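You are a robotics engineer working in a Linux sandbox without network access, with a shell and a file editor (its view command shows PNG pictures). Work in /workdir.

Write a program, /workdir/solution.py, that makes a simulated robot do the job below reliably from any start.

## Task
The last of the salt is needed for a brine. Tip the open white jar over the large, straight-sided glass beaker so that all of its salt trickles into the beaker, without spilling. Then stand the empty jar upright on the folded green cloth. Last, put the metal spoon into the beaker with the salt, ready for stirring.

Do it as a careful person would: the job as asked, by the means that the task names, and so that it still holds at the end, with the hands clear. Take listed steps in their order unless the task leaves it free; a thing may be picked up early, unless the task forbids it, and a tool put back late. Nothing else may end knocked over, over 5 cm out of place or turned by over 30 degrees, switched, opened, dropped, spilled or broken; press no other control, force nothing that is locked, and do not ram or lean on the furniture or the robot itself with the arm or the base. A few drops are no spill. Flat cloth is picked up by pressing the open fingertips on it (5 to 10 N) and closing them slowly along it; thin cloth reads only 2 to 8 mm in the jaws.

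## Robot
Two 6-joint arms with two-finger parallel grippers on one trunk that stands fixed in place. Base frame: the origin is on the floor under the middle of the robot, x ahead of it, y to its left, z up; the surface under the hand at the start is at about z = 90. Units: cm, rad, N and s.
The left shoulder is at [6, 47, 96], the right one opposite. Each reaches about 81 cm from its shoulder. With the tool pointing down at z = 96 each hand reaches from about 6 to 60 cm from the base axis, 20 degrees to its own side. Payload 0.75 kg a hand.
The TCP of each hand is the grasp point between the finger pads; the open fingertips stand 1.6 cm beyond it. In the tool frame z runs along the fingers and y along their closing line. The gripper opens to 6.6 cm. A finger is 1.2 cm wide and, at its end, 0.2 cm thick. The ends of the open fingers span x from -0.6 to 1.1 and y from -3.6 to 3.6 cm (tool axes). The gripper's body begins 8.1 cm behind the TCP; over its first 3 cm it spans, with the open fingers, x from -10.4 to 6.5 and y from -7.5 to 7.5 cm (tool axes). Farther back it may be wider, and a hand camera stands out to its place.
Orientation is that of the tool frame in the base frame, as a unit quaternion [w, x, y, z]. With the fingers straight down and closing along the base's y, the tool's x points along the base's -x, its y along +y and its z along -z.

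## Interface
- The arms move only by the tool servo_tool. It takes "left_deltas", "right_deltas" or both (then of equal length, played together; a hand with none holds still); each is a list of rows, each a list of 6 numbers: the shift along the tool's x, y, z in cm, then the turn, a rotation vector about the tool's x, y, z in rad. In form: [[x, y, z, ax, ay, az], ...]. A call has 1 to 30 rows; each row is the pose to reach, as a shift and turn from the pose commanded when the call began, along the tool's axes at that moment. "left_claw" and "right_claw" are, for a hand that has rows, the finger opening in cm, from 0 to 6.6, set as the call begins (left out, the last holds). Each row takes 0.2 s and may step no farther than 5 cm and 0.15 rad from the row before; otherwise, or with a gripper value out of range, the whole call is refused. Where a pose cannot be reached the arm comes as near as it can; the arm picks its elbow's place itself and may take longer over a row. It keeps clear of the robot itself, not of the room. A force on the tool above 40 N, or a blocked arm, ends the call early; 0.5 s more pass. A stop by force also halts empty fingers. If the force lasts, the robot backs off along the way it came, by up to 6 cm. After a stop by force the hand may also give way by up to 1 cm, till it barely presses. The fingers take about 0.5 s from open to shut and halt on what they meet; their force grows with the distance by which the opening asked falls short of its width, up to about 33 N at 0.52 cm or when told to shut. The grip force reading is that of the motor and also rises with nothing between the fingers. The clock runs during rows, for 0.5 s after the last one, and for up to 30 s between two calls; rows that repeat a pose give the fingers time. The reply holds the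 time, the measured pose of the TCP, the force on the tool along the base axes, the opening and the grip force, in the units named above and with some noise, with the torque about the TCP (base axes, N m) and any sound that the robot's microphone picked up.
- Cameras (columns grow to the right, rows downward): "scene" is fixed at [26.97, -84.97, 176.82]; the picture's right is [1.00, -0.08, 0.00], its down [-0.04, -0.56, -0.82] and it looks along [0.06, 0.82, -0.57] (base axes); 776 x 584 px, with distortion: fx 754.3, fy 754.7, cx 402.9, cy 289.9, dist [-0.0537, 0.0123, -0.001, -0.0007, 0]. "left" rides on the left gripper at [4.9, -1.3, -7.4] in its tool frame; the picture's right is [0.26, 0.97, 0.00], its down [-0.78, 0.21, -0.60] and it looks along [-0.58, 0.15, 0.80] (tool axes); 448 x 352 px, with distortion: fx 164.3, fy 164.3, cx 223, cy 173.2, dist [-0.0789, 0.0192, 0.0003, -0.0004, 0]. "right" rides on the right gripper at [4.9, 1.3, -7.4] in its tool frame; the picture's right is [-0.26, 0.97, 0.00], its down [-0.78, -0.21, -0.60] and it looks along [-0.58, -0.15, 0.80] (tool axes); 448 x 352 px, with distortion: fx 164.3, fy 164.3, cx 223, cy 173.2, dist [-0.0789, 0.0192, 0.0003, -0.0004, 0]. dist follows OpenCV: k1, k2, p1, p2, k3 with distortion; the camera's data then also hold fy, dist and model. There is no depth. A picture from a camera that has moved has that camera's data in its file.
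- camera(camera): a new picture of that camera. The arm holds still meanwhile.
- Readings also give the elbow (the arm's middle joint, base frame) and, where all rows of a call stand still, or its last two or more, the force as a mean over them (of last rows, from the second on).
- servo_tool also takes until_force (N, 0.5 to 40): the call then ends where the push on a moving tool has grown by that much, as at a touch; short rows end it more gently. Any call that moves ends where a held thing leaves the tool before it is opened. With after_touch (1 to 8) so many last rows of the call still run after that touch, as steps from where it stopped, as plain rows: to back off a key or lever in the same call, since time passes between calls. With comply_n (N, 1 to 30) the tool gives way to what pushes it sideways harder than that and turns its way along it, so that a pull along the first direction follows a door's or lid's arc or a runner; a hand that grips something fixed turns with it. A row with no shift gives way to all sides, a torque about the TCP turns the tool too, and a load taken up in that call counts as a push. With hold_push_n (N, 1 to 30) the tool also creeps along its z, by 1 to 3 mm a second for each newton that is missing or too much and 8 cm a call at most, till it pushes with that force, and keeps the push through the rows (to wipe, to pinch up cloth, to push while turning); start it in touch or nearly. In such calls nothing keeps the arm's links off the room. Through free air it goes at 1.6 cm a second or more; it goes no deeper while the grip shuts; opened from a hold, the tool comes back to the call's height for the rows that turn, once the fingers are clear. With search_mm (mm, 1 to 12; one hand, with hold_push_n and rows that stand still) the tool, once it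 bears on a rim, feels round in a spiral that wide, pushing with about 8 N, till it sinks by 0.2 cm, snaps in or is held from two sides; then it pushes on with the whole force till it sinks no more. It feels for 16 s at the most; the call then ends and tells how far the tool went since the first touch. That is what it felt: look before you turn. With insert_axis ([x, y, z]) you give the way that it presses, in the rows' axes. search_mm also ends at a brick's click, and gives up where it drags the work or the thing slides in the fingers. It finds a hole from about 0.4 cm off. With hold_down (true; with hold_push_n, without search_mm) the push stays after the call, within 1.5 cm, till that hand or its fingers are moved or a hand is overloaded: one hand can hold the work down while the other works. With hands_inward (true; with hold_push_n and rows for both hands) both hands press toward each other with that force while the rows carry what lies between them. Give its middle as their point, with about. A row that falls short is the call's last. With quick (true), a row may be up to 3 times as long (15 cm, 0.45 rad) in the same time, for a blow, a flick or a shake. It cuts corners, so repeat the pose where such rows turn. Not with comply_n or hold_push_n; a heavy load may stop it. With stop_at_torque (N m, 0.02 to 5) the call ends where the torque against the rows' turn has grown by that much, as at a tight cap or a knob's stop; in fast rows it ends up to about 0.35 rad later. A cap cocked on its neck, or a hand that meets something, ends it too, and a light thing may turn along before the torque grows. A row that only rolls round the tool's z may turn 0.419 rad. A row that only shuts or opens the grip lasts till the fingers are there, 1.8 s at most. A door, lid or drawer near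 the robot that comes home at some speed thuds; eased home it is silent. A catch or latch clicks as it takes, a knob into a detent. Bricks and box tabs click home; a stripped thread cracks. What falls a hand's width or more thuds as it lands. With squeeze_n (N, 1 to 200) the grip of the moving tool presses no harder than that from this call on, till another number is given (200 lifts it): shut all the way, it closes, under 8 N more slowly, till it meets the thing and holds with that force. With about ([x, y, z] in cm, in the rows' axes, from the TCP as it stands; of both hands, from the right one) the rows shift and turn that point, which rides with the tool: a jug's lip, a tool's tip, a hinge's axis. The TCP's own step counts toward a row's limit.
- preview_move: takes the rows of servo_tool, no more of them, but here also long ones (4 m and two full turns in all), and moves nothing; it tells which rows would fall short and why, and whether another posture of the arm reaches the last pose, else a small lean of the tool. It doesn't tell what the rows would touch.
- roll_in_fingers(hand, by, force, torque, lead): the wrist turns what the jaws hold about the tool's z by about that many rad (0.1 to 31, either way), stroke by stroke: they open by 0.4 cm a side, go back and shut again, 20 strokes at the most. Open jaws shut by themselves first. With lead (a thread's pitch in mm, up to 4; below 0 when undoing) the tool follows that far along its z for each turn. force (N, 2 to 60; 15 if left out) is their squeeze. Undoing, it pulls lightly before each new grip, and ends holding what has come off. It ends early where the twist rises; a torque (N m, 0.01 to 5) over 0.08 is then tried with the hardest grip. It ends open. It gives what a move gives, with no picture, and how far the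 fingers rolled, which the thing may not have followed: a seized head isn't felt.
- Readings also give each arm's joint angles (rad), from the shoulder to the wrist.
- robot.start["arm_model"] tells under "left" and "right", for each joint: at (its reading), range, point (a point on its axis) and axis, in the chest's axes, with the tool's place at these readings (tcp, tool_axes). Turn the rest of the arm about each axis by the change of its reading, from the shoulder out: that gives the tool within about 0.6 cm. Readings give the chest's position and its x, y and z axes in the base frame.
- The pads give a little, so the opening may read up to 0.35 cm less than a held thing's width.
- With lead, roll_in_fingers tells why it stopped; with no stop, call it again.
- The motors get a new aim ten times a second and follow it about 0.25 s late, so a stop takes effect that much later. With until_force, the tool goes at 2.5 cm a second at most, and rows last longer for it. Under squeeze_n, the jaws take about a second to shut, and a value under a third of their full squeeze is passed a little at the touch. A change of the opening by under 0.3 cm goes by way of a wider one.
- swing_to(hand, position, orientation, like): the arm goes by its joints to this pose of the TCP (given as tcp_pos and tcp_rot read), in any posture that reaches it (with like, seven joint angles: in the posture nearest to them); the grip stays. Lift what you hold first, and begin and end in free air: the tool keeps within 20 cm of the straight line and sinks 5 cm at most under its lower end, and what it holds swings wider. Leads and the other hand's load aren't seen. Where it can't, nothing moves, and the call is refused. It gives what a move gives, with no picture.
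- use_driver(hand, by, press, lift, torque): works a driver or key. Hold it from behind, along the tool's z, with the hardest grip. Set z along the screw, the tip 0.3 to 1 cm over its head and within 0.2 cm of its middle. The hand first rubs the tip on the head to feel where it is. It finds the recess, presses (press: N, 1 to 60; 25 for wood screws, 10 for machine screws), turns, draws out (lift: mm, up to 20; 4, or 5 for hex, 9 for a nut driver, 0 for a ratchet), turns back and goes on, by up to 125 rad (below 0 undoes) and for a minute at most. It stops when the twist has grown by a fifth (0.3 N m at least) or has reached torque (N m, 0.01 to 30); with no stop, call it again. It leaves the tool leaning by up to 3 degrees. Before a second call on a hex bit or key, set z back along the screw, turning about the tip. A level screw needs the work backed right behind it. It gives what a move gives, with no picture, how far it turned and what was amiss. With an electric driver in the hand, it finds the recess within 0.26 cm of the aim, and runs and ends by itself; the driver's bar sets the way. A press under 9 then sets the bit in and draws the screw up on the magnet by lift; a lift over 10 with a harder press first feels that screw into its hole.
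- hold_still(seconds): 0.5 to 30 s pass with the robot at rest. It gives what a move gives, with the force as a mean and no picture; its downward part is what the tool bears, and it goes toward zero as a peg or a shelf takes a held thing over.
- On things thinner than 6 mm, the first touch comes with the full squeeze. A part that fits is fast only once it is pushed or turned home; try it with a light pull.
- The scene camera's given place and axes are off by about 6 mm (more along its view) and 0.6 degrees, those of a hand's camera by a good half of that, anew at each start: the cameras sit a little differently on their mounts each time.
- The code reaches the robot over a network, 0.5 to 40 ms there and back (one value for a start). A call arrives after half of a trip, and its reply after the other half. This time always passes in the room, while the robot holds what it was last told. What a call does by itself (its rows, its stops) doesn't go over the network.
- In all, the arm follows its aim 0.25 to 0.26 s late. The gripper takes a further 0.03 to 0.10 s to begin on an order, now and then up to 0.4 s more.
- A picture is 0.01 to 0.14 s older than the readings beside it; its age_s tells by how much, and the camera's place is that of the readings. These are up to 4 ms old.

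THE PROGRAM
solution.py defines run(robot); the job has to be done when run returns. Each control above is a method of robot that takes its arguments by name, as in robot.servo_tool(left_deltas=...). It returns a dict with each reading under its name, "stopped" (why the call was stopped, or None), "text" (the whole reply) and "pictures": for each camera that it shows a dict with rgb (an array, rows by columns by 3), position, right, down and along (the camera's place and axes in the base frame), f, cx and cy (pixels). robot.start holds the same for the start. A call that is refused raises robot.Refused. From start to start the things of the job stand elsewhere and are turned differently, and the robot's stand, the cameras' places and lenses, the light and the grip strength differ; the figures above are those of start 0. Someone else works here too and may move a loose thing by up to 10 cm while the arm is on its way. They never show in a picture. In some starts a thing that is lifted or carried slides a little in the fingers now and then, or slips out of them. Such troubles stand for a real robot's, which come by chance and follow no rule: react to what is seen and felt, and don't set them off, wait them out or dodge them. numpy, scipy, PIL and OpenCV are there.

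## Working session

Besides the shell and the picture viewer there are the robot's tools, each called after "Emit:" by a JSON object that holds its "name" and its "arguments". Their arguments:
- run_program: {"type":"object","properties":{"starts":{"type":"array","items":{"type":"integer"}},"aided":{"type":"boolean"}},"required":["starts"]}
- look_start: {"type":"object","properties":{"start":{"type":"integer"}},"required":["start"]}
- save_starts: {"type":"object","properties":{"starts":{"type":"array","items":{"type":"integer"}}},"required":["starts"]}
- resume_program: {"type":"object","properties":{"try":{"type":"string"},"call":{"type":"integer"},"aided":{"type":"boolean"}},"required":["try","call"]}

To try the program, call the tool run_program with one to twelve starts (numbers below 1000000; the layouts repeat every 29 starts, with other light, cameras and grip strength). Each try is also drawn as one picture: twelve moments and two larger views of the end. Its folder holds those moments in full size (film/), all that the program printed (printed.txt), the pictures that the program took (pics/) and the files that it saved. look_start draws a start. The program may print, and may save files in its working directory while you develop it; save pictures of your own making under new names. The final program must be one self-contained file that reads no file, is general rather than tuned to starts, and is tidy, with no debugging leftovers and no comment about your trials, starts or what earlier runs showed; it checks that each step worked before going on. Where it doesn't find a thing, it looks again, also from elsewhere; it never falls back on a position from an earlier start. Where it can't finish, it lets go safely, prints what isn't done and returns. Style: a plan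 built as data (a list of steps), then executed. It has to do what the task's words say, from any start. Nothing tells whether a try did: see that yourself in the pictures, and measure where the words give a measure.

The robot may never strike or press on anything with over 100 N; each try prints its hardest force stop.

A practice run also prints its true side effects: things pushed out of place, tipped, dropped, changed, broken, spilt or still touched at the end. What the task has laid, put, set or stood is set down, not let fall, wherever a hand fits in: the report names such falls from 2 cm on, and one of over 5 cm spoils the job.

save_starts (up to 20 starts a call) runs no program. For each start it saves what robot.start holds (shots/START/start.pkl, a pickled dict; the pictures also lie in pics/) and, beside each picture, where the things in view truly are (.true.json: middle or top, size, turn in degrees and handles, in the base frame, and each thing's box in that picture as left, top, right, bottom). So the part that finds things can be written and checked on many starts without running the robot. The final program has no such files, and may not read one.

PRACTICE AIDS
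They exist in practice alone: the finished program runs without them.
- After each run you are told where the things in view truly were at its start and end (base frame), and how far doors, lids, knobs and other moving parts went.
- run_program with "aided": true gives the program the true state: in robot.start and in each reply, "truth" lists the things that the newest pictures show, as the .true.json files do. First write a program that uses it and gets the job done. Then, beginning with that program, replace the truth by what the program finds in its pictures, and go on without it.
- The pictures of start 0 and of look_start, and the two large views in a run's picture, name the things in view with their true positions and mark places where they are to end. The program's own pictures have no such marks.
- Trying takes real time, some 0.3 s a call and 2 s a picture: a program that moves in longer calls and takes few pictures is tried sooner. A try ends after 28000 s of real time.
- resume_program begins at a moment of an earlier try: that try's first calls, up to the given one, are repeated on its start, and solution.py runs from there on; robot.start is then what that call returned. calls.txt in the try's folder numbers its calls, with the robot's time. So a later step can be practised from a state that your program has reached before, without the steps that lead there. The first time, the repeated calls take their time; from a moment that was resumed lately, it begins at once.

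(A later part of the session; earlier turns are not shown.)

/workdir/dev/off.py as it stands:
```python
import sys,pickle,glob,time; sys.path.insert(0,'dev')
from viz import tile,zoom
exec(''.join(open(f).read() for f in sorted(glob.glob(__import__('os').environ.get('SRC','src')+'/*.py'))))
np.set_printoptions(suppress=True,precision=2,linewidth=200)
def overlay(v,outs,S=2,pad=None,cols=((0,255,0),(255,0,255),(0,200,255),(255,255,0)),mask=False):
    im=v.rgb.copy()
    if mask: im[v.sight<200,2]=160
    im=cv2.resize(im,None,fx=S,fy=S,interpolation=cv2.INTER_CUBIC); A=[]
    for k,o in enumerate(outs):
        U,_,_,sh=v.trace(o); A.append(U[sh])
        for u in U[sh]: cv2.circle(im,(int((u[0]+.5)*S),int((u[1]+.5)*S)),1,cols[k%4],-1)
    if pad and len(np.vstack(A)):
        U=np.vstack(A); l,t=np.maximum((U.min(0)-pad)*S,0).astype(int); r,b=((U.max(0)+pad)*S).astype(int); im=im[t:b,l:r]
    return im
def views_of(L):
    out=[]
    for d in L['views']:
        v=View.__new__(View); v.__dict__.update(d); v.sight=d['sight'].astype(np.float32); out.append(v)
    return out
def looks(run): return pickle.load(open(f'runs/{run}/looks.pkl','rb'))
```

```bash
cd /workdir && cat src/1_geometry.py src/2_motion.py
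```

```text
"""Pour the jar's salt into the glass beaker, stand the jar on the cloth, put the spoon in the beaker.

Things are found by fitting their outlines to the pictures. The same pictures calibrate the arms'
joints and the cameras, and every move is checked against a model of the arms and the bench.
Lengths are in cm and angles in rad, in the base frame unless said otherwise.
"""
import contextlib
import itertools
from collections import namedtuple
from functools import cached_property, partial

import cv2
import numpy as np
from scipy.ndimage import map_coordinates, maximum_filter
from scipy.spatial.transform import Rotation

UP = np.array([0.0, 0.0, 1.0])
DEG = np.pi / 180
BENCH = 90.0
WORK_AREA = ((22.0, 80.0), (-40.0, 60.0))

JAR_HEIGHT, JAR_RADIUS, NECK_RADIUS, MOUTH_RADIUS = 8.3, 4.0, 3.1, 2.8
BEAKER_HEIGHT, BEAKER_RADIUS, RIM_RADIUS = 11.1, 4.0, 4.2
LID_HEIGHT = 1.5
CLOTH_HEIGHT, CLOTH_HALF = 2.0, 8.0
SPOON_HALF, FLAT_HANDLE = 7.0, 0.3

OPEN = 6.6
FINGERTIP = np.array([0.35, 0.0, 1.64])
SHOULDER = {"left": np.array([6.0, 47.0, 96.0]), "right": np.array([6.0, -47.0, 96.0])}
JOINT_SIGN = {"left": np.array([-1.0, 1, 1, -1, 1, -1]), "right": np.ones(6)}
UPPER_ARM, UPPER_LEAN, FOREARM, HAND = 30.585, 0.19595, 30.0, 19.97
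TOOL_IN_WRIST = np.array([[0.0, 0, 1], [0, 1, 0], [-1, 0, 0]])


class Trouble(Exception):
    """A step did not work out; the message says what was seen or felt."""


class NoRoute(Trouble):
    """An arm can't get to a posture from where it is."""


# ---------------------------------------------------------------- geometry

def unit(v):
    v = np.asarray(v, float)
    return v / (length(v)[..., None] + 1e-12)


def length(v):
    return np.sqrt(dot(v, v))


def dot(a, b):
    return np.einsum("...i,...i->...", a, b)


def level(v):
    return np.asarray(v) * [1, 1, 0]


def heading(yaw):
    return np.stack([np.cos(yaw), np.sin(yaw), np.zeros(np.shape(yaw))], -1)


def bearing(v):
    return np.arctan2(v[..., 1], v[..., 0])


def at_height(xy, z):
    xy = np.asarray(xy, float)[..., :2]
    return np.concatenate([xy, np.full(xy.shape[:-1] + (1,), z)], -1)


def grid(*ranges):
    """Every combination of the given values, one in each row."""
    return np.stack(np.meshgrid(*ranges, indexing="ij"), -1).reshape(-1, len(ranges)).astype(float)


def turn(axis, angle):
    """Rotation matrices about the x (0), y (1) or z (2) axis."""
    i, j = (axis + 1) % 3, (axis + 2) % 3
    m = np.zeros(np.shape(angle) + (3, 3))
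    m[..., axis, axis] = 1
    m[..., i, i] = m[..., j, j] = np.cos(angle)
    m[..., j, i] = np.sin(angle)
    m[..., i, j] = -np.sin(angle)
    return m


def rotation(vector):
    return Rotation.from_rotvec(vector).as_matrix()


def rotation_vector(matrix):
    return Rotation.from_matrix(matrix).as_rotvec()


def transposed(m):
    return np.swapaxes(m, -1, -2)


def pointing(yaw, pitch, roll=0.0):
    """Tool axes for fingers that point along yaw, pitch below the level; unrolled, the camera is under."""
    return turn(2, yaw) @ turn(1, pitch) @ turn(0, roll) @ TOOL_IN_WRIST


# ---------------------------------------------------------------- the arm's shape

def links(side, q):
    """Elbow, wrist, TCP and tool axes at the six joint angles q."""
    waist = turn(2, q[..., 0])
    elbow = SHOULDER[side] + UPPER_ARM * (waist @ turn(1, q[..., 1] + UPPER_LEAN))[..., 2]
    forearm = waist @ turn(1, q[..., 1] + q[..., 2] - np.pi / 2)
    wrist = elbow + FOREARM * forearm[..., 0]
    axes = forearm @ turn(0, q[..., 3]) @ turn(1, q[..., 4]) @ turn(0, q[..., 5]) @ TOOL_IN_WRIST
    return elbow, wrist, wrist + HAND * axes[..., 2], axes


def forward(side, q):
    return links(side, q)[2:]


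def inverse(side, tcp, axes, bend):
    """Joint angles for a tool pose, the wrist bent down (+1) or up (-1); NaN where out of reach."""
    wrist = tcp - HAND * axes[..., 2] - SHOULDER[side]
    span = length(wrist)
    with np.errstate(invalid="ignore"):
        lift = np.arccos((UPPER_ARM ** 2 + span ** 2 - FOREARM ** 2) / (2 * UPPER_ARM * span))
        fold = np.arccos((span ** 2 - UPPER_ARM ** 2 - FOREARM ** 2) / (2 * UPPER_ARM * FOREARM))
    waist = bearing(wrist)
    shoulder = np.arccos(wrist[..., 2] / span) - lift - UPPER_LEAN
    elbow = fold + UPPER_LEAN
    m = transposed(turn(2, waist) @ turn(1, shoulder + elbow - np.pi / 2)) @ axes @ TOOL_IN_WRIST.T
    return np.stack([waist, shoulder, elbow,
                     np.arctan2(bend * m[..., 1, 0], -bend * m[..., 2, 0]),
                     bend * np.arccos(np.clip(m[..., 0, 0], -1, 1)),
                     np.arctan2(bend * m[..., 0, 1], bend * m[..., 0, 2])], -1)


def finger(points, width, sign):
    """Points of one finger in the tool frame, from their places relative to the jaw's half opening."""
    points = np.array(points, float)
    points[..., 1] = sign * (points[..., 1] + width / 2)
    return points


BLADE_TIP = [(0.85, 0, 1.64), (-0.14, 0, 1.64), (0.85, 0.3, 1.64), (-0.14, 0.3, 1.64)]
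BLADE_ROOT = [(2.1, 0.7, -5.6), (-2.8, 0.7, -5.6), (2.3, 3.3, -5.6), (-2.8, 3.3, -5.6)]
KNUCKLE = grid([-2.3, 3.1], [0.7, 3.9], [-4.4, -8.1])
GRIPPER_BALLS = np.vstack([
    grid([-1.5, 1.5], np.linspace(-5.8, 5.8, 5), [-10.1], [2.3]),
    grid([0], [0], [-14, -17, -20], [3.6]),
    [(-5, 0, -13, 1.8), (-8.2, 0, -11.3, 3.1), (5.2, 1.3, -8.6, 1.5), (5.2, -1.3, -8.6, 1.5)]])
UPPER_BALLS = np.array([(12, 3.5), (17, 3.5), (22, 3.5), (26, 3.5), (30, 4.0)])
FOREARM_BALLS = np.array([(0, 5.5), (4.5, 5.5), (9, 3.8), (13.5, 3), (18, 3.5), (22, 4.5), (26, 4.5)])


def hand_balls(width):
    """Balls (x, y, z, radius) in the tool frame that stand for the gripper."""
    blade = as_balls(np.linspace(BLADE_TIP, BLADE_ROOT, 8))
    one = np.vstack([blade, [(1.3, 2.2, -6.3, 1.9), (-1, 2.2, -6.6, 1.9)]])
    return np.vstack([finger(one, width, 1), finger(one, width, -1), GRIPPER_BALLS])


def as_balls(points, radius=0.0):
    points = np.reshape(points, (-1, 3))
    return np.c_[points, np.full(len(points), radius)]


def body_balls(side, q, tool_balls):
    """Middles and radii of the balls of a whole arm, for each row of joint angles."""
    elbow, wrist, tcp, axes = links(side, q)
    beam = (turn(2, q[..., 0]) @ turn(1, q[..., 1]))[..., None, :, 2]
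    upper = SHOULDER[side] + UPPER_BALLS[:, :1] * beam
    lower = elbow[..., None, :] + FOREARM_BALLS[:, :1] * unit(wrist - elbow)[..., None, :]
    tool = tcp[..., None, :] + tool_balls[:, :3] @ transposed(axes)
    radii = np.r_[UPPER_BALLS[:, 1], FOREARM_BALLS[:, 1], tool_balls[:, 3]]
    return np.concatenate([upper, lower, tool], -2), radii


# ---------------------------------------------------------------- moving an arm

JOINT_LOW = np.array([-2.9, -1.75, 0.4, -2.97, -1.77, -2.97])
JOINT_HIGH = np.array([2.9, 1.17, 2.9, 2.97, 2.13, 2.97])
STRAIGHT_WRIST = 0.13
# With a straighter elbow than this, the joints' friction reads as a force near the robot's limit.
STRAIGHT_ELBOW = 0.7
# How far each joint sags and how far friction holds it back: a fixed part, and a part for each cm of reach.
SAG = np.array([[0, -7, 7, 0, 2, 0], [0, 0.64, 0, 0, 0, 0]]) / 1000
FRICTION = np.array([[3, 7, 8, 4, 5, 3], [0, 0.27, 0, 0, 0, 0]]) / 1000
JOINT_LEVER = np.array([50, 50, 40, 15, 20, 8])
AMPLE_ROOM, LEAST_ROOM = 3.0, 0.6


def box(low, high):
    """An obstacle, given as the function that tells how far points are from it."""
    middle, half = np.add(low, high) / 2, np.subtract(high, low) / 2

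    def distance(points):
        out = np.array([np.abs(points[..., axis] - middle[axis]) - half[axis] for axis in range(3)])
        return np.sqrt((np.maximum(out, 0) ** 2).sum(0)) + np.minimum(out.max(0), 0)
    return distance


def tube(top, inner, outer):
    """An upright round obstacle that reaches down from the middle of its top."""
    def distance(points):
        off = np.hypot(points[..., 0] - top[0], points[..., 1] - top[1])
        aside, above = np.maximum(off - outer, inner - off), points[..., 2] - top[2]
        return np.hypot(np.maximum(aside, 0), np.maximum(above, 0)) + np.minimum(np.maximum(aside, above), 0)
    return distance


def rod(start, end, radius):
    def distance(points):
        share = np.clip(dot(points - start, end - start) / dot(end - start, end - start), 0, 1)
        return length(points - start - share[..., None] * (end - start)) - radius
    return distance


def ground(height):
    return lambda points: points[..., 2] - height


def crowding(room):
    """What it costs to pass obstacles with so little room."""
    return np.where(room < LEAST_ROOM, np.inf, 2 * np.clip(AMPLE_ROOM - room, 0, AMPLE_ROOM) ** 2)


Way = namedtuple("Way", "cost number path")


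class Arm:
    """One arm. Its poses are true ones: the joint readings plus the offsets that the pictures reveal."""

    def __init__(self, link, side):
        self.link, self.side = link, side
        self.offsets, self.trim = np.zeros(6), np.zeros(6)
        self.aim, self.trail = None, np.zeros((0, 6))
        self.load = np.zeros((0, 4))

    @property
    def reading(self):
        return np.delete(self.link.reply[self.side + "_joint angles"], 2) * JOINT_SIGN[self.side]

    @property
    def q(self):
        return self.reading + self.offsets

    @property
    def pose(self):
        return forward(self.side, self.q)

    @property
    def width(self):
        return self.link.reply[self.side + "_width"]

    @property
    def balls(self):
        return np.vstack([hand_balls(self.width), self.load])

    def as_obstacles(self, q=None):
        elbow, wrist, tcp, axes = links(self.side, self.q if q is None else q)
        palm = tcp - 10.5 * axes[:, 2]
        return [rod(elbow, wrist, 6), rod(wrist, tcp, 6), rod(palm, palm - 3 * axes[:, 0], 10)]

    # ---- planning

    def allows(self, q):
        return np.all((q - self.offsets > JOINT_LOW) & (q - self.offsets < JOINT_HIGH), -1)

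    def room(self, q, obstacles, balls=None):
        """The least distance between the arm and the obstacles, for each row of joint angles."""
        balls = self.balls if balls is None else balls
        rows, least = q.reshape(-1, 6), []
        for part in np.array_split(rows, len(rows) // 500 + 1):
            middles, radii = body_balls(self.side, part, balls)
            least.append(np.min([(distance(middles) - radii).min(-1) for distance in obstacles], 0))
        return np.concatenate(least).reshape(q.shape[:-1])

    def ways(self, tcp, axes):
        """For candidate runs of poses: which ones the arm can follow, by what joint paths, at what cost."""
        q = np.concatenate([inverse(self.side, tcp, axes, bend) for bend in (1, -1)])
        bent = np.minimum(np.abs(q[..., 4]), np.sign(q[..., 4]) * (q[..., 4] - self.offsets[4])).min(1)
        smooth = np.all(np.abs(np.diff(q, axis=1)) < 1.2, (1, 2))
        able = np.flatnonzero(self.allows(q).all(1) & smooth & (bent > STRAIGHT_WRIST + 0.05))
        spare = np.minimum(q[able] - self.offsets - JOINT_LOW, JOINT_HIGH - q[able] + self.offsets)
        cost = 15 * np.maximum(0.4 - bent[able], 0) + 20 * np.maximum(0.3 - spare.min(1), 0).sum(-1)
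        elbow = q[able, :, 2].min(1)
        return able % len(tcp), q[able], cost + 20 * np.clip(1 - elbow, 0, 0.3) + 14 * (elbow < STRAIGHT_ELBOW)

    def rate(self, tcp, axes, cost, obstacles, balls=None):
        """The ways that pass the obstacles, the best one first."""
        index, q, strain = self.ways(tcp, axes)
        total = (cost[index] + strain + crowding(self.room(q, obstacles, balls).min(1))
                 + 0.02 * length((q[:, 0] - self.q) * JOINT_LEVER))
        return [Way(total[k], index[k], q[k]) for k in np.argsort(total)[:np.isfinite(total).sum()]]

    def best(self, *choices):
        return (self.rate(*choices) + [Way(np.inf, None, [])])[0]

    def joint_path(self, tcp, axes):
        """Joint angles for a run of poses, with the wrist bent as it is now."""
        path = inverse(self.side, tcp, axes, np.sign(self.q[4]))
        if not (np.all(np.abs(np.diff(path, axis=0)) < 1.3) and path[-1, 2] > JOINT_LOW[2] - 0.1):
            raise NoRoute(f"the {self.side} arm can't follow that path")
        return path

    def stops_near(self, q):
        """Postures for a route to pass through: above, behind and beside q, and on the way that the arm came."""
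        tcp, axes = forward(self.side, q)
        up, back, swing = grid([0, 4, 9, 16, 24], [0, 6, 13, 22], [0, -0.2, 0.2]).T
        moved = tcp + up[:, None] * UP - back[:, None] * heading(q[0])
        stops = inverse(self.side, moved, axes, np.sign(q[4]))
        stops[:, 0] += swing
        stops = np.vstack([stops[1:], self.trail])
        return np.vstack([q, stops[self.allows(stops) & (stops[:, 2] > min(q[2], STRAIGHT_ELBOW) - 0.05)]])

    def route(self, goal, obstacles, margin, upright):
        """The shortest clear joint path, if one is found; upright is a tool direction that has to point up."""
        ends = np.array([self.q, goal])
        end_room = self.room(ends, obstacles)

        def clear(a, b, steps):
            q = np.linspace(a, b, steps, axis=-2)
            away = length((q[..., None, :] - ends) * JOINT_LEVER)
            need = np.minimum((end_room - 0.2 + 0.009 * margin ** 2 * away).min(-1), margin)
            good = self.room(q, obstacles) > need
            if upright is not None:
                good &= (forward(self.side, q)[1] @ upright)[..., 2] > np.cos(35 * DEG)
            return good.all(-1)

        if clear(ends[0], ends[1], 60):
            return ends[1:]
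        first, last = (stops[clear(stops[0], stops, 12)] for stops in map(self.stops_near, ends))
        routes = np.array([(ends[0], a, b, goal) for a in first for b in last]).reshape(-1, 4, 6)
        routes = routes[np.argsort(length(np.diff(routes, axis=1) * JOINT_LEVER).sum(1))]
        for batch in np.array_split(routes, len(routes) // 40 + 1):
            for route in batch[clear(batch[:, 1], batch[:, 2], 9)]:
                if clear(route[1], route[2], 60):
                    return route[1:]
        return None

    # ---- moving

    def strides(self, path, pace, turn_pace):
        """How many rows each step of a joint path needs."""
        tcp, axes = forward(self.side, path)
        turned = length(rotation_vector(transposed(axes[:-1]) @ axes[1:]))
        return np.max([length(np.diff(tcp, axis=0)) / pace, turned / turn_pace,
                       np.abs(np.diff(path, axis=0)).max(1) / (1.5 * turn_pace)], 0) + 1e-9

    def softness(self, q):
        _, wrist, tcp, _ = links(self.side, q)
        reach = dot((wrist + tcp) / 2 - SHOULDER[self.side], heading(q[..., 0]))[..., None]
        return self.trim + SAG[0] + reach * SAG[1], FRICTION[0] + reach * FRICTION[1]

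    def follow(self, path, pace=3.0, turn_pace=0.11, press=False):
        """Go along a joint path, the aim led ahead by what sag and friction take away; to press, the lead stays."""
        corners = np.vstack([self.q, path])
        fine = resample(corners, np.arange(len(corners)), np.linspace(0, len(corners) - 1, 20 * len(corners)))
        clock = np.r_[0, np.cumsum(self.strides(fine, pace, turn_pace) * np.where(fine[1:, 2] < STRAIGHT_ELBOW, 2, 1))]
        rows = np.arange(int(clock[-1]) + 3)
        speed = np.minimum(np.minimum(rows, rows[::-1]) + 1, 3)
        path = resample(fine, clock, np.r_[0, np.cumsum(speed)] / speed.sum() * clock[-1])
        lead = itertools.accumulate(np.diff(path, axis=0), initial=np.zeros(6),
                                    func=lambda led, step: np.clip(led + 900 * step, -1, 1))
        sag, friction = self.softness(path)
        rest = path - self.offsets - sag
        aims = rest + friction * list(lead)
        self.play(np.vstack([aims[1:], aims[-1], aims[-1] if press else rest[-1]]))

    def travel(self, goals, obstacles, upright=None):
        """Go to the first of these postures that has a route, a roomy one if it can be; returns its number."""
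        margins = [AMPLE_ROOM, AMPLE_ROOM / 2] + [AMPLE_ROOM / 3] * bool(len(self.load))
        for margin, (number, goal) in itertools.product(margins, enumerate(goals)):
            route = self.route(goal, obstacles, margin, upright)
            if route is not None:
                self.trim, self.trail = np.zeros(6), np.vstack([self.q, route])
                self.follow(route, pace=margin * (0.75 if len(self.load) else 1.05))
                return number
        raise NoRoute(f"the {self.side} arm has no clear way there")

    def begin(self, tcp, axes, cost, near, on_the_way, upright=None, balls=None):
        """Travel to the start of the best run of poses that passes the near obstacles; returns its number."""
        ways = self.rate(tcp, axes, cost, near, balls)[:5]
        return ways[self.travel([way.path[0] for way in ways], on_the_way, upright)].number

    def glide(self, tcp, axes=None, pace=1.0, press=False):
        """Move the tool along a straight line."""
        here, now = self.pose
        share = np.linspace(0, 1, 9)[:, None]
        change = np.zeros(3) if axes is None else rotation_vector(now.T @ axes)
        path = self.joint_path(here + share * (tcp - here), now @ rotation(share * change))
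        self.follow(path[1:], pace, 0.07, press)
        return path[-1]

    def withdraw(self, far, rise, obstacles):
        """Draw the hand back along its fingers and up; the less room there is behind it, the more upward."""
        tcp, axes = self.pose
        back = np.linspace(far, 0, 5)[:, None]
        ends = tcp - back * unit(axes[:, 2] + 0.12 * UP) + (rise + far - back) * UP
        room = np.nan_to_num(self.room(inverse(self.side, ends, axes, np.sign(self.q[4])), obstacles), nan=-99)
        if room.max() < min(LEAST_ROOM, self.room(self.q, obstacles) - 0.2):
            raise NoRoute(f"the {self.side} hand has no room to draw back")
        self.glide(ends[np.minimum(room, 2 * LEAST_ROOM).argmax()], pace=far / 2.5)

    def touch_down(self, tcp, axes, lag=0.2):
        """Lower the tool to about this pose, at last in small steps, until it stays lag short of its aim."""
        self.settle(self.glide(tcp + 1.4 * UP, axes), 0.2)
        self.glide(tcp + 0.4 * UP, axes, 0.5, press=True)
        for depth in np.arange(-0.2, 1.7, 0.2):
            height = self.pose[0][2]
            self.glide(tcp - depth * UP, axes, 0.5, press=True)
            if height - self.pose[0][2] < 0.08 and self.pose[0][2] > tcp[2] - depth + lag:
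                return
        raise Trouble(f"the {self.side} hand feels nothing under it")

    def settle(self, goal, tolerance):
        """Take out what the soft joints have left of a move through free air."""
        for _ in range(3):
            if length(forward(self.side, goal)[0] - self.pose[0]) < tolerance:
                return
            self.trim = np.clip(self.trim + 0.6 * (self.q - goal), -0.015, 0.015)
            self.follow(goal)

    def play(self, aims):
        """Send joint aims as rows of tool poses. Rows can't pass a straight wrist, so a swing does that."""
        if self.aim is None:
            self.swing(self.reading - self.softness(self.q)[0])
        for bend, run in itertools.groupby(aims, wrist_bend):
            if bend:
                run = np.array(list(run))
                if bend != wrist_bend(self.aim):
                    self.swing(run[0])
                run = np.vstack([self.aim, run])
                parts = np.ceil(self.strides(run, 4.5, 0.14)).astype(int)
                rows = np.vstack([np.linspace(a, b, n + 1)[1:] for a, b, n in zip(run, run[1:], parts)])
                for chunk in np.array_split(rows, (len(rows) + 29) // 30):
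                    self.send(chunk)

    def send(self, aims):
        (origin, frame), (tcp, axes) = forward(self.side, self.aim), forward(self.side, aims)
        rows = np.c_[(tcp - origin) @ frame, rotation_vector(frame.T @ axes)]
        self.arrive(aims[-1], self.link.call("servo_tool", **{self.side + "_deltas": rows.tolist()}))

    def swing(self, aim):
        tcp, axes = forward(self.side, aim)
        self.arrive(aim, self.link.call("swing_to", hand=self.side, position=tcp.tolist(),
                                        orientation=np.roll(Rotation.from_matrix(axes).as_quat(), 1).tolist(),
                                        like=np.insert(aim * JOINT_SIGN[self.side], 2, 0).tolist()))

    def arrive(self, aim, reply):
        self.aim = aim
        if reply["stopped"] or "out of reach" in reply["text"] or np.abs(self.reading - aim).max() > 0.25:
            self.aim = None
            raise Trouble(f"the {self.side} arm did not get there: {reply['stopped'] or 'it fell short'}")

    def set_jaws(self, width):
        reply = self.link.call("servo_tool", **{self.side + "_deltas": [[0.0] * 6] * 4, self.side + "_claw": width})
        if reply["stopped"]:
            self.aim = None


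def wrist_bend(q):
    return np.sign(q[4]) * (abs(q[4]) > STRAIGHT_WRIST)


def resample(path, clock, times):
    return np.stack([np.interp(times, clock, column) for column in path.T], 1)


class Link:
    """The line to the robot; it keeps the newest readings."""

    def __init__(self, robot):
        self.robot, self.reply = robot, robot.start

    def call(self, control, **arguments):
        try:
            self.reply = getattr(self.robot, control)(**arguments)
        except self.robot.Refused as refusal:
            raise Trouble(f"{control} was refused: {refusal}") from refusal
        return self.reply

    def picture(self, camera):
        return self.robot.camera(camera=camera)["pictures"][camera]
```

```bash
cd /workdir && cat src/6_plans.py; cat s.sh o.sh m.sh b.sh; cat dev/ed.py
```

```text
# ---------------------------------------------------------------- tool poses for each part of the job

CAMERA, SIGHT = np.array([4.9, 0, -7.4]), unit([-0.25, 0, 1])
GRIP_PITCH, GRIP_DEPTH, GRIP_DROP = 9 * DEG, 0.7, 0.7
APPROACH = [(7.5, 2.5), (3.0, 0.0), (0.0, 0.0)]
TILTS = np.arange(20, 171, 10) * DEG
LIP_SETBACK = 1.5
SPOON_OPENING = 2.8


def apply(axes, vectors):
    return np.einsum("...ij,...j->...i", axes, vectors)


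def tool_for(origin, frame, in_tool):
    """The tool pose that gives a held thing this pose."""
    axes = frame @ transposed(in_tool[1])
    return origin - apply(axes, in_tool[0]), axes


def laden_hand(kind, in_tool):
    """Balls for a hand that holds a thing or lets go of it. The spoon may touch what it is put into."""
    width, give = (OPEN, 0) if kind is JAR else (SPOON_OPENING, 0.7)
    return np.vstack([hand_balls(width), load_balls(kind, *in_tool) - [0, 0, 0, give]])


def viewpoints(target, yaw, pitch, far, blockers, onlooker):
    """Tool poses from which the hand's camera sees the target, and what each costs; the onlooker should see it too."""
    choice = grid(np.arange(-90, 91, 15) * DEG, np.arange(-20, 41, 10) * DEG, [-5, 0, 6, 13])
    axes = pointing(yaw + choice[:, 0], pitch + choice[:, 1])
    eyes = target - (far + choice[:, 2:]) * (axes @ SIGHT)
    line = np.linspace(target, eyes, 9, axis=1)[:, 2:]
    gap = np.min([(distance(line) / length(line - target)).min(1) for distance in blockers], 0)
    cost = length(choice * [8, 12, 0.35]) + 60 * np.clip(0.15 - gap, 0, 0.3)
    tcp = eyes - axes @ CAMERA
    aside = np.min([rod(target, onlooker, 0)(tcp - back * axes[..., 2]) for back in (0, 10, 20)], 0)
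    return tcp[:, None], axes[:, None], cost + 0.5 * np.clip(13 - aside, 0, 6)


def overlooks(top):
    """Tool poses from which the hand's camera looks down into the jar, and what each costs."""
    yaw, slant, roll, far = (grid(range(0, 360, 15), [0, 8, 16], [0, 180], [13, 16, 19]) * [DEG, DEG, DEG, 1]).T
    axes = pointing(yaw, np.pi / 2 - slant + 0.3 * np.cos(roll), roll)
    eyes = top + far[:, None] * unit(UP - slant[:, None] * heading(yaw))
    return (eyes - axes @ CAMERA)[:, None], axes[:, None], 15 * slant + roll


def neck_grip(top, yaw, back=0.0, rise=0.0):
    """The tool pose with the fingertips on either side of the jar's neck, or so far back and above."""
    axes = pointing(yaw, GRIP_PITCH)
    return top + (rise - GRIP_DROP) * UP + (GRIP_DEPTH - back) * heading(yaw) - axes @ FINGERTIP, axes


JAR_IN_TOOL = -neck_grip(np.zeros(3), 0.0)[0] @ pointing(0.0, GRIP_PITCH), pointing(0.0, GRIP_PITCH).T


def facing_frame(axis):
    """The frame of a held jar, in the tool's axes, whose x points the way of the fingers."""
    side = unit(np.cross(axis, UP))
    return np.stack([np.cross(side, axis), side, axis], 1)


def standing(spot, in_tool, yaw, back=0.0, rise=0.0):
    """The tool pose that has the held jar upright on a spot, or so far back and above."""
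    return tool_for(spot + (JAR_HEIGHT + rise) * UP - back * heading(yaw), turn(2, yaw),
                    (in_tool[0], facing_frame(in_tool[1][:, 2])))


def from_all_sides(arm, place, pose, stages):
    """Headings for a hand at a place, and the runs of poses and costs that go with them."""
    aside = np.arange(-120, 121, 7.5) * DEG
    yaws = bearing(place - SHOULDER[arm.side]) + aside
    tcp, axes = (np.stack(part, 1) for part in zip(*(pose(yaws, *stage) for stage in stages)))
    return yaws, (tcp, axes, 2 * np.abs(aside))


def pouring(in_tool, way, lead, short):
    """Tool poses for TILTS, about a beaker whose rim's middle is the origin, as low as there is room.

    The jar rolls to the given side; lead turns its lowest lip ahead of the lower finger, and short
    keeps the stream that much to the arm's side of the middle.
    """
    frames = (turn(1, np.arcsin(np.sin(TILTS) * np.sin(lead)))
              @ turn(0, way * np.arctan2(np.sin(TILTS) * np.cos(lead), np.cos(TILTS))))
    axis = frames[..., 2]
    top = -LIP_SETBACK * unit(level(axis)) - [short, 0, 0] - MOUTH_RADIUS * unit(axis * axis[:, 2:] - UP)
    tcp, axes = tool_for(top, frames, (in_tool[0], facing_frame(in_tool[1][:, 2])))
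    heights, balls = np.arange(1.5, 14, 0.25), laden_hand(JAR, in_tool)
    middles = tcp[:, None] + balls[:, :3] @ transposed(axes) + heights[:, None, None, None] * UP
    beaker, floor = tube(np.zeros(3), BEAKER_RADIUS - 0.8, RIM_RADIUS + 0.8), ground(LID_HEIGHT - BEAKER_HEIGHT)
    tight = (np.minimum(beaker(middles), floor(middles)) - balls[:, 3]).min(-1) < 1.5
    return tcp + np.where(tight, heights[:, None], heights[0]).max(0)[:, None] * UP, axes


def turned_about(origin, yaw, tcp, axes):
    spin = turn(2, yaw)[..., None, :, :]
    return origin + apply(spin, tcp), spin @ axes


def handle_grips(choices):
    """The spoon's poses in the tool for grips on its handle, and what each costs.

    The pads get round the handle's arch, but hardly under its flat end. Rolled, the camera sees the bowl.
    """
    along, lean, skew, roll = (choices * [1, DEG, DEG, DEG]).T
    frames = transposed(turn(0, skew) @ pointing(0.0, np.pi / 2 - lean, roll))
    tips = np.stack([along, 0 * along, 0.5 * np.abs(np.sin(lean)) + 1.7 * np.abs(np.sin(skew))], 1)
    cost = np.interp(along, [-5.5, -3, -1, 1.2], [30, 2, 0, 2]) + 12 * (lean - 0.3) ** 2 + 100 * skew ** 2 + 2 * (roll == 0)
    return (FINGERTIP - apply(frames, tips), frames), cost


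# Grips on the lying spoon: the place along it, and the hand's lean, skew and roll in degrees.
# The first kind can put the spoon into the beaker; the others get it out of an awkward place.
DIP_GRIPS = grid([-3.0, -2.4, -1.6], [0, 15, 30], [0], [0, 180])
OTHER_GRIPS = grid([-5.5, -4, -2.4, -1.2, 0, 1.2], range(-48, 49, 12), range(-24, 25, 8), [0, 180])
GRIP_CHOICES = np.vstack([DIP_GRIPS, OTHER_GRIPS])
SPOON_GRIPS, GRIP_COSTS = handle_grips(GRIP_CHOICES)


def spoon_grip(number):
    return SPOON_GRIPS[0][number], SPOON_GRIPS[1][number]


def lying(origins, frames, in_tool):
    """Runs of two tool poses for a spoon that lies so and is held so: over it, and on it."""
    tcp, axes = tool_for(origins, frames, in_tool)
    return np.stack([tcp + 5 * UP, tcp], -2).reshape(-1, 2, 3), np.stack([axes, axes], -3).reshape(-1, 2, 3, 3)


def spoon_dips(rim):
    """Runs of spoon poses from over the beaker down into it, bowl first, and what each costs."""
    leans = np.arange(-24, 25, 12) * DEG
    yaw, lean, skew, gap = grid(np.arange(0, 360, 15) * DEG, leans, leans, [1, 1.8, 2.6]).T
    frames = turn(2, yaw) @ turn(0, skew) @ turn(1, np.pi / 2 + lean)
    deepest = rim + (0.5 + gap - BEAKER_HEIGHT)[:, None] * UP + 4.6 * level(frames[..., 0])
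    tips = np.linspace(rim + 2.5 * UP, deepest, 5, axis=1)
    cost = 1.5 * gap ** 2 + 40 * np.maximum(np.hypot(lean, skew) - 0.3, 0)
    return tips - (frames @ SPOON_BOWL[-1])[:, None], np.repeat(frames[:, None], 5, 1), cost
#!/bin/bash
# s.sh NNN: one-line digest of each try of a run
for d in $(ls -d /workdir/runs/$1_* | sort -t t -k3 -n); do echo -n "${d##*start}: "; grep -e '!!' -e speckle -e leaning -e 'jaws 0' -e '^> pour' -e '^cpu' $d/out.txt | grep -v -e None -e 'handle [a-z]* 0.0$' | sed 's/  */ /g; s/speckle \(.\)[a-z]* /sp\1/; s/leaning_handle \(.\)[a-z]* /h\1/; s/jaws 0 \([0-9.]*\).*/w\1/; s/> pour/P/; s/cpu \([0-9]*\).*/cpu\1/; s/!! the /!/; s/^ //' | sed 's/!.* arm has no clear way there/nw/; s/!.* did not get there: stopped in row/!stop/; s/ is no longer where it was/ moved/' | cut -c1-50 | tr '\n' ' '; echo; done
#!/bin/bash
# o.sh run [from-pattern] [lines] [things to drop]: the log without rivals
sed -n "/${2:-.}/,\$p" /workdir/runs/$1/out.txt | grep -v -e '^     rival' -e '^> \(watch\|find\|make_way\|lose_hold\|back_off\|recover\|release\|take_\|.*_is_\)' -e 'None$' -e 'handle [a-z]* 0.0$' | sed "s/  */ /g; s/\[ /[/g; s/ \]/]/g; s/| C.*//; s/| [${4:-X}][^|]*//g; s/ err \[[^]]*\]//" | { if [ -z "$Q" ]; then sed 's/ q \[.*//'; else cat; fi; } | cut -c1-170 | head -${3:-60}
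#!/bin/bash
export OMP_NUM_THREADS=1 OPENBLAS_NUM_THREADS=1; cd /workdir
timeout 570 python3 dev/mock.py "list($1)[::2]" ${2:+"$2"} $3 > /tmp/a.txt 2>&1 & timeout 570 python3 dev/mock.py "list($1)[1::2]" ${2:+"$2"} $3 > /tmp/b.txt 2>&1; wait; cat /tmp/a.txt /tmp/b.txt | sed 's/  */ /g; s/ None//'
#!/bin/bash
cd /workdir; if [ "$1" = final ]; then cat src/*.py > solution.py; else cat src/*.py dev/rec.py > solution.py; fi; python3 -c "import solution"; rm -rf __pycache__
def sub(f,a,b,n=1):
    f=f if '/' in f else __import__('glob').glob(f'src/{f}_*.py')[0]
    s=open(f).read(); assert s.count(a)>=1,(f,a); assert n==0 or s.count(a)==1,('many',a); open(f,'w').write(s.replace(a,b))
def between(f,a,z,b):
    f=f if '/' in f else __import__('glob').glob(f'src/{f}_*.py')[0]
    s=open(f).read(); assert s.count(a)==1,(f,a); i=s.index(a); j=s.index(z,i) if z else len(s); open(f,'w').write(s[:i]+b+s[j:])
```

```bash
cd /workdir && ls dev && cat dev/ev3.py && cat dev/rec.py | head -150
```

```text
base.py
drop.py
e1.py
e2.py
e3.py
e4.py
e5.py
ed.py
err.pkl
ev.py
ev2.py
ev3.py
ev4.py
ev5.py
fingerfit.py
k.py
kin.py
mem.py
mkdata.py
mock.py
off.py
rec.py
redo.py
replay.py
sag.py
sag2.py
sh.py
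stress.py
t.py
t1.py
t10.py
t11.py
t2.py
t3.py
t4.py
t5.py
t6.py
t7.py
t8.py
t9.py
tmp_run.py
tr.py
vis0.py
viz.py
# Thing.locate on recorded looks: unknown place, right place, stale place
exec(open('dev/off.py').read()); import multiprocessing as mp; from collections import Counter
name,every=sys.argv[1],int(sys.argv[2]); kind=globals()[name.upper()]; N=dict(jar='salt jar',beaker='large beaker',spoon='sample spoon')
def job(run):
    cv2.setNumThreads(1); R=[]; rng=np.random.default_rng(1)
    for n,L in enumerate(looks(run)):
        if (n or name=='spoon') and (n+int(run[9:]))%every or len(L['views'])<2 or N[name] not in L['truth'] or L['things'][name][2]: continue
        T={k:np.array(L['truth'][t]['centre']) for k,t in N.items()}; yaw=L['truth'][N[name]]['yaw']*DEG*(name=='spoon')
        if name=='spoon' and T[name][2]>91.3: continue
        V=views_of(L); top=at_height(T[name],kind.height); b=L['things']['balance'][0]
        for v in V: v.softened={}
        o=[tube(at_height(T[k],100),-99,4) for k in('jar','beaker')[:list(N).index(name)] if not L['things'][k][2]]+[box(level(b)+[-18,-10,0],b+[18,10,40]),box((0,-99,0),(b[0]-19.3,99,200))]
        if name=='spoon' and L['cloth'] is not None: o.append(tube(L['cloth'],-99,11))
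        for case,p in [('new',None),('known',top),('stale',top+rng.uniform(3,9)*heading(rng.uniform(0,7)))]:
            th=Thing(kind)
            if p is not None: th.origin,th.frame,th.mark=p,turn(2,yaw),1
            F=th.locate(V,.8 if n>1 else 1.5,True,o); e=length(fused(F,kind.height)-top) if F else 0
            R.append((case,'none' if not F else 'ok' if e<1.5 and F[0].frame[:,0]@heading(yaw)>.95 else 'WRONG',f"{run[:3]}_{run[9:]}#{L['k']} e{e:.1f} "+' '.join(f'{s.view.camera[0]}{s.quality:.2f}/{s.share:.1f}' for s in F),n))
    return R
with mp.Pool(2,maxtasksperchild=1) as p: R=sum(p.map(job,[f[5:-4] for f in sorted(glob.glob('data/*.pkl'))],1),[])
print(sorted(Counter(r[:2] for r in R).items()),'first look',Counter(r[1] for r in R if r[0]=='new' and r[3]==0))
print(' | '.join(r[0]+' '+r[2] for r in [r for r in R if r[1]=='WRONG'][:14]))


# ---- recorder (development only)
import pickle,time,traceback
np.set_printoptions(suppress=True,precision=2,linewidth=220)
_N={'jar':'salt jar','beaker':'large beaker','spoon':'sample spoon','balance':'analytical balance'}; _T={}; _F=[None]; _K=[0]
def pr(*a): print(*a,file=_F[0],flush=True)
def _wrap(cls,name,before=None,after=None):
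    f=getattr(cls,name)
    def g(self,*a,**k):
        if before: before(self,*a,**k)
        t=time.process_time(); r=f(self,*a,**k)
        if after: after(self,r,time.process_time()-t,*a,**k)
        return r
    g.__name__=name; setattr(cls,name,g)
def _look(b,r,t,*a,**k):
    o=f' look #{_K[0]} {"".join(v.camera[0] for v in b.views)} {t:.1f}s'
    for th in b.things[1:]:
        if th.origin is None: continue
        T=_T.get(_N[th.name]); mid=th.origin+th.frame[:,2]*{'jar':-4.15,'beaker':-5.5,'spoon':.7}[th.name]
        o+=f' | {th.name[0].upper()}{th.mark or ""} {(mid-T["centre"] if T else mid).round(1)} '+' '.join(f'{s.view.camera[0]}{s.quality:.2f}' for s in th.seen)
        if th.holder: o+=f' held {th.in_tool[0] if th.name=="jar" else (FINGERTIP-th.in_tool[0])@th.in_tool[1]} {th.in_tool[1][:,2 if th.name=="jar" else 0]} w{th.holder.width}'
    T=_T.get('folded cleaning cloth'); pr(o,'| C',b.cloth.found and (b.cloth.origin-(T['centre'] if T else 0))[:2].round(1),'L',b.lid.found and b.lid.origin[:2].round())
_wrap(Bench,'look',None,_look)
_wrap(Arm,'follow',None,lambda a,r,t,p,*x,**k:pr('  ',a.side[0],a.link.reply['time_s'],a.pose[0].round(1),'err',a.pose[0]-forward(a.side,np.reshape(p,(-1,6))[-1])[0],'q',a.q))
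_wrap(Arm,'set_jaws',None,lambda a,r,t,w:pr('   jaws',w,a.width,a.link.reply[a.side+'_finger_force']))
_wrap(Trouble,'__init__',lambda s,*a:pr('!!',*a))
for _n,_f in list(vars(Job).items()):
    if callable(_f) and _n not in('__init__','jar_before_hand','inspect','look_until','other','dips','carry_out','best_dip','best_pour','fixtures','neck_grips','set_downs','cloth_side','nearest_free_arm','free_places','grip_costs'): _wrap(Job,_n,lambda s,*a,_n=_n,**k:pr('>',_n,*[getattr(x,'name',getattr(x,'side','')) for x in a]))
PLAN=[Step(p.goal,[getattr(Job,a.__name__) for a in p.actions],getattr(Job,p.check.__name__),p.tries) for p in PLAN]
def _log(name,fmt):
    f=globals()[name]
    def g(*a): r=f(*a); pr('  ',name,fmt(a),None if r is None else round(float(r),2)); return r
    globals()[name]=g
_log('speckle',lambda a:a[0].camera); _log('leaning_handle',lambda a:'h')
_wrap(Job,'best_pour',None,lambda j,r,t,a,i:pr('   style',a.side,round(r[0],1),r[1]))
_wrap(Thing,'newly_proven_by',None,lambda th,r,t,f:f and pr('     rival',th.name,f[0].origin.round(1),r,round(weight(f),2),' '.join(f'{x.view.camera[0]}{x.quality:.2f}/{x.share:.1f}' for x in f)))
class _Rec:
    def __init__(s,robot): s.r=robot; s.start=robot.start; s.Refused=robot.Refused; s.log=[('start',{},robot.start)]; s.note(robot.start)
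    def note(s,r): _T.update({t['name']:t for t in r.get('truth') or []})
    def __getattr__(s,n):
        def f(**k):
            _K[0]=len(s.log)
            try: r=getattr(s.r,n)(**k)
            except s.Refused as e: s.log.append((n,k,str(e))); raise
            s.log.append((n,k,r)); s.note(r); return r
        return f
_run=run
def run(robot):
    _F[0]=open('out.txt','w'); R=_Rec(robot)
    try: _run(R)
    finally: pr('cpu',time.process_time()); pickle.dump(R.log,open('log.pkl','wb'))
```

```bash
cd /workdir && ./o.sh 021_start109 '^> pour' 40 B; ls runs | tail -15; df -h /workdir | tail -1
```

```text
> pour
 style left 2.1 [-1. 0.52 0.]
 l 58.1 [44.6 -5.2 111.7]
> check_over_beaker jar 
 look #43 slr 0.7s | J [43.5 -6. 107.5] held [0.02 0. 1.08] [-0.99 0. -0.1] w6.05 
 l 62.4 [46.3 -6.1 107.9]
 look #47 slr 0.9s | J [43.7 -9.4 105.] held [0.33 0. 1.22] [-0.83 0. -0.56] w5.95 
!! the left arm can't follow that path
 l 66.8 [44.5 -5.3 112.]
 style left 1.8 [-1. 0.52 0.]
 style right 1.5 [-1. 0.52 0.]
> hold_jar left
 look #51 slr 0.8s | J [44.4 -7.9 107.8] held [0.32 0. 0.95] [-0.79 0. -0.61] w5.95 
> put_jar_aside left
 look #54 slr 4.0s | J [44.4 -7.9 107.8] held [0.32 0. 0.95] [-0.79 0. -0.61] w5.95 | S24 [37.2 -9.7 90.7] s0.74 r0.66 
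 r 73.9 [31.6 -16.5 106.4]
 look #58 slr 0.9s | J [44.4 -7.8 107.7] held [0.29 0. 0.74] [-0.78 0. -0.63] w5.96 | S24 [37.2 -9.7 90.7] s0.67 r0.63 
 r 78.1 [37.7 -15.7 109.9]
 look #62 slr 1.4s | J [44.3 -7.8 107.8] held [0.29 0. 0.77] [-0.78 0. -0.63] w5.96 | S24 [37.2 -9.7 90.7] r0.59 
> set_jar_down 
 l 83.6 [42.8 5.3 101.8]
 look #66 slr 1.5s | J [43. 4.9 96.8] held [0.29 0. 0.88] [-0.77 0. -0.63] w5.95 | S24 [37.2 -9.6 90.7] l0.45 r0.53 
 l 86.9 [42.8 5.5 100.3]
 l 88.4 [42.9 5.5 100.5]
 l 90.2 [42.7 5.3 99.2]
 l 91.7 [42.7 5.4 99.2]
 l 93.2 [42.8 5.4 99.]
 l 94.8 [42.8 5.4 99.]
 l 96.3 [42.9 5.4 99.]
 jaws 6.6 6.61 0.0
 l 99.5 [42.3 6.8 101.5]
 l 101.8 [40.6 10.2 106.7]
 look #79 slr 0.7s | J26 [43.2 5. 94.1] l1.02 r0.87 | S24 [37.2 -9.6 90.7] l0.48 r0.61 
> pick_up_jar left
 r 105.8 [32.2 -22.4 112.7]
 l 110.2 [37.5 11.3 100.6]
 look #86 slr 0.7s | J26 [43.2 5. 94.1] s0.96 l0.93 r0.86 | S24 [37.2 -9.6 90.7] s0.57 l0.42 r0.64 
 l 113.6 [40.7 8. 98.1]
 l 115.1 [40.6 7.8 98.3]
 l 116.8 [40.6 7.9 97.9]
020_start28
020_start39
020_start57
021_start100
021_start101
021_start102
021_start103
021_start104
021_start105
021_start106
021_start107
021_start108
021_start109
021_start110
021_start111
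/dev/vda        252G   15G   67G  19% /
```

```bash
cd /workdir && cat dev/sh.py; ls runs/021_start109; sed -n '40,50p' runs/021_start109/calls.txt | cut -c1-250; cat runs/021_start109/printed.txt | head; ls runs/021_start109/film
```

```text
import sys,pickle; sys.path.insert(0,'dev'); from viz import *
log=pickle.load(open(sys.argv[1]+'/log.pkl','rb')); S=float(sys.argv[2]); ims=[]
for k in eval(sys.argv[4]):
    n,a,r=log[k]
    if n!='camera': continue
    p=r['pictures'][a['camera']]; im=p['rgb']
    if a['camera']=='scene':
        prev=[x[2] for x in log[:k] if isinstance(x[2],dict) and 'left_tcp_pos' in x[2]][-1]; side=sys.argv[5] if len(sys.argv)>5 else 'left'
        u=proj(p,np.array(prev[side+'_tcp_pos'])-[0,0,4]); l,t=int(np.clip(u[0]-112,0,776-224)),int(np.clip(u[1]-88,0,584-176)); im=cv2.resize(im[t:t+176,l:l+224],None,fx=2,fy=2,interpolation=cv2.INTER_CUBIC)
    im=cv2.resize(im,None,fx=S,fy=S,interpolation=cv2.INTER_CUBIC); cv2.putText(im,f'{k} {a["camera"]}',(4,im.shape[0]-6),0,.5,(255,255,0)); ims.append(im)
tile(ims,int(sys.argv[3]),'pics/v.png')
calls.txt
film
film.png
log.pkl
out.txt
pics
printed.txt
solution.py
40 58.1 s servo_tool
41 58.1 s camera
42 58.1 s camera
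43 58.2 s camera
44 62.4 s servo_tool
45 62.4 s camera
46 62.5 s camera
47 62.5 s camera
48 66.8 s servo_tool
49 66.8 s camera
50 66.9 s camera
To pour the salt into the beaker: the left arm can't follow that path.
Done: the salt and the spoon are in the beaker, and the jar stands on the cloth.
00_0s.png
01_36s.png
02_62s.png
03_74s.png
04_102s.png
05_130s.png
06_168s.png
07_207s.png
08_235s.png
09_264s.png
10_279s.png
11_303s.png
```

```bash
cd /workdir && python3 dev/sh.py runs/021_start109 1.0 3 '[41,42,43,45,46,47]' left
```

```text
(no output)
```

View /workdir/pics/v.png

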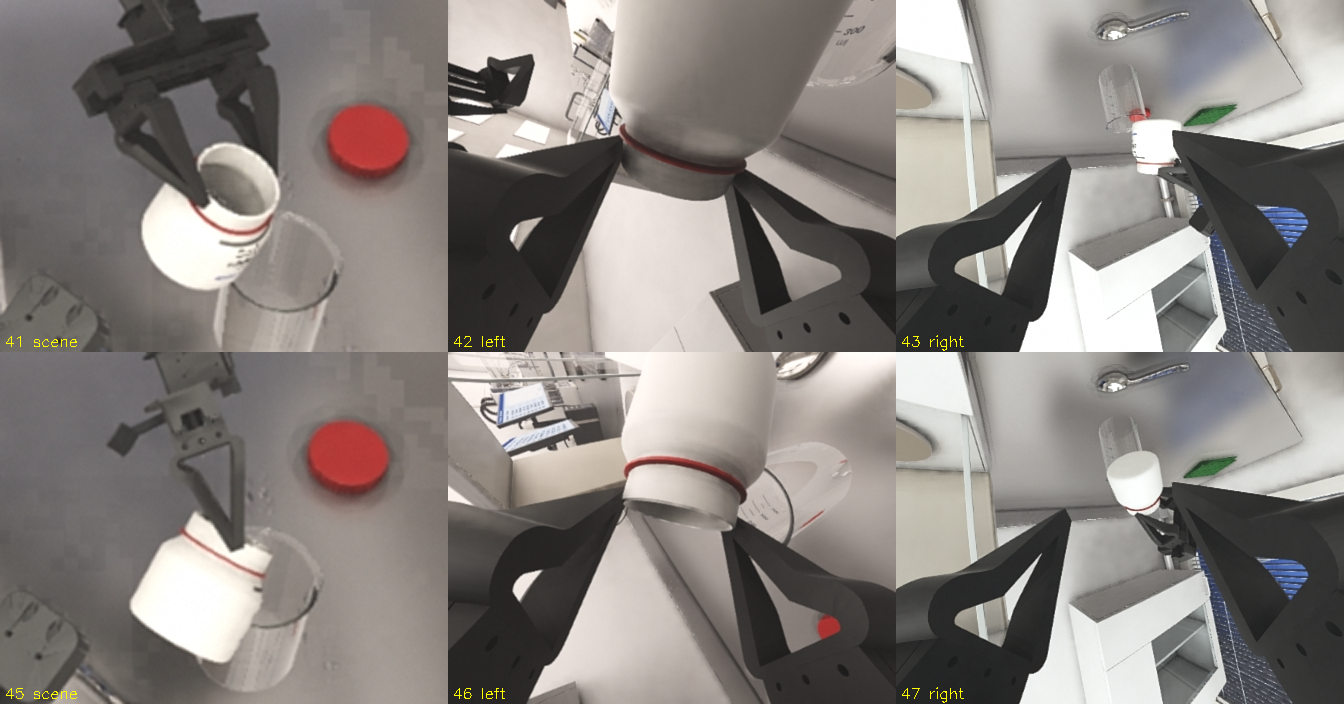

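```bash
cd /workdir && cat > /tmp/sw.py <<'E'
import glob,re,numpy as np
for d in sorted(glob.glob('runs/01[4-9]_*')+glob.glob('runs/02*')):
    try: t=open(d+'/out.txt').read()
    except: continue
    for m in re.finditer(r'^> pour\n(.*?)(?=^> (?!check|watch|find|make))',t,re.S|re.M):
        H=re.findall(r'\| J[^|]*held \[([^]]*)\] \[([^]]*)\] w([\d.]+)',m.group(1))
        st=re.findall(r'style (\w)\w+ \S+ \[([^]]*)\]',m.group(1))
        f=re.findall(r'jaws 0 \S+ (\S+)',t[:m.start()])
        if len(H)>1: print(d[5:8],d[14:],st[0][0],' '.join(st[0][1].split()),'F',f[-1],' '.join(h[1].split()[2] for h in H),'z',' '.join(h[0].split()[2] for h in H),'w',H[0][2],H[-1][2],end=' || ')
E
python3 /tmp/sw.py | sed 's/0\././g' | cut -c1-9000
```

```text
014 30 l 1. .52 . F 33.3 -.18 -.16 -.14 z .78 .91 1.04 w 6.07 6.06 || 014 31 l -1. .35 . F 2.8 -.2 -.19 -.18 z .66 .73 .7 w 6.05 6.01 || 014 33 l 1. .52 . F 33.0 -.15 -.15 -.15 z .76 .76 .76 w 6.11 6.1 || 014 34 r -1. .52 . F 29.8 -.16 -.17 -.18 z .93 .82 .78 w 5.96 5.96 || 014 34 r -1. .52 . F 29.8 -.18 -.18 z .78 .78 w 5.96 5.96 || 014 34 r -1. .52 . F 29.8 -.16 -.18 -.18 z .92 .77 .77 w 5.96 5.95 || 014 34 r -1. .52 . F 29.8 -.18 -.18 -.18 z .77 .77 .77 w 5.95 5.95 || 014 34 r -1. .52 . F 29.8 -.18 -.18 -.18 z .77 .77 .77 w 5.95 5.95 || 014 34 r -1. .52 . F 29.8 -.19 -.19 -.19 z .74 .74 .74 w 5.95 5.95 || 014 34 r -1. .52 . F 29.8 -.19 -.19 -.19 z .74 .74 .74 w 5.95 5.95 || 014 35 l 1. .35 . F 24.8 -.13 -.17 -.18 z .88 .7 .89 w 6.03 6.02 || 014 38 l 1. .52 . F 33.1 -.18 -.18 -.18 z .94 .94 .94 w 5.95 5.9 || Traceback (most recent call last):
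  File "/tmp/sw.py", line 9, in <module>
    if len(H)>1: print(d[5:8],d[14:],st[0][0],' '.join(st[0][1].split()),'F',f[-1],' '.join(h[1].split()[2] for h in H),'z',' '.join(h[0].split()[2] for h in H),'w',H[0][2],H[-1][2],end=' || ')
                                     ~~^^^
IndexError: list index out of range
```

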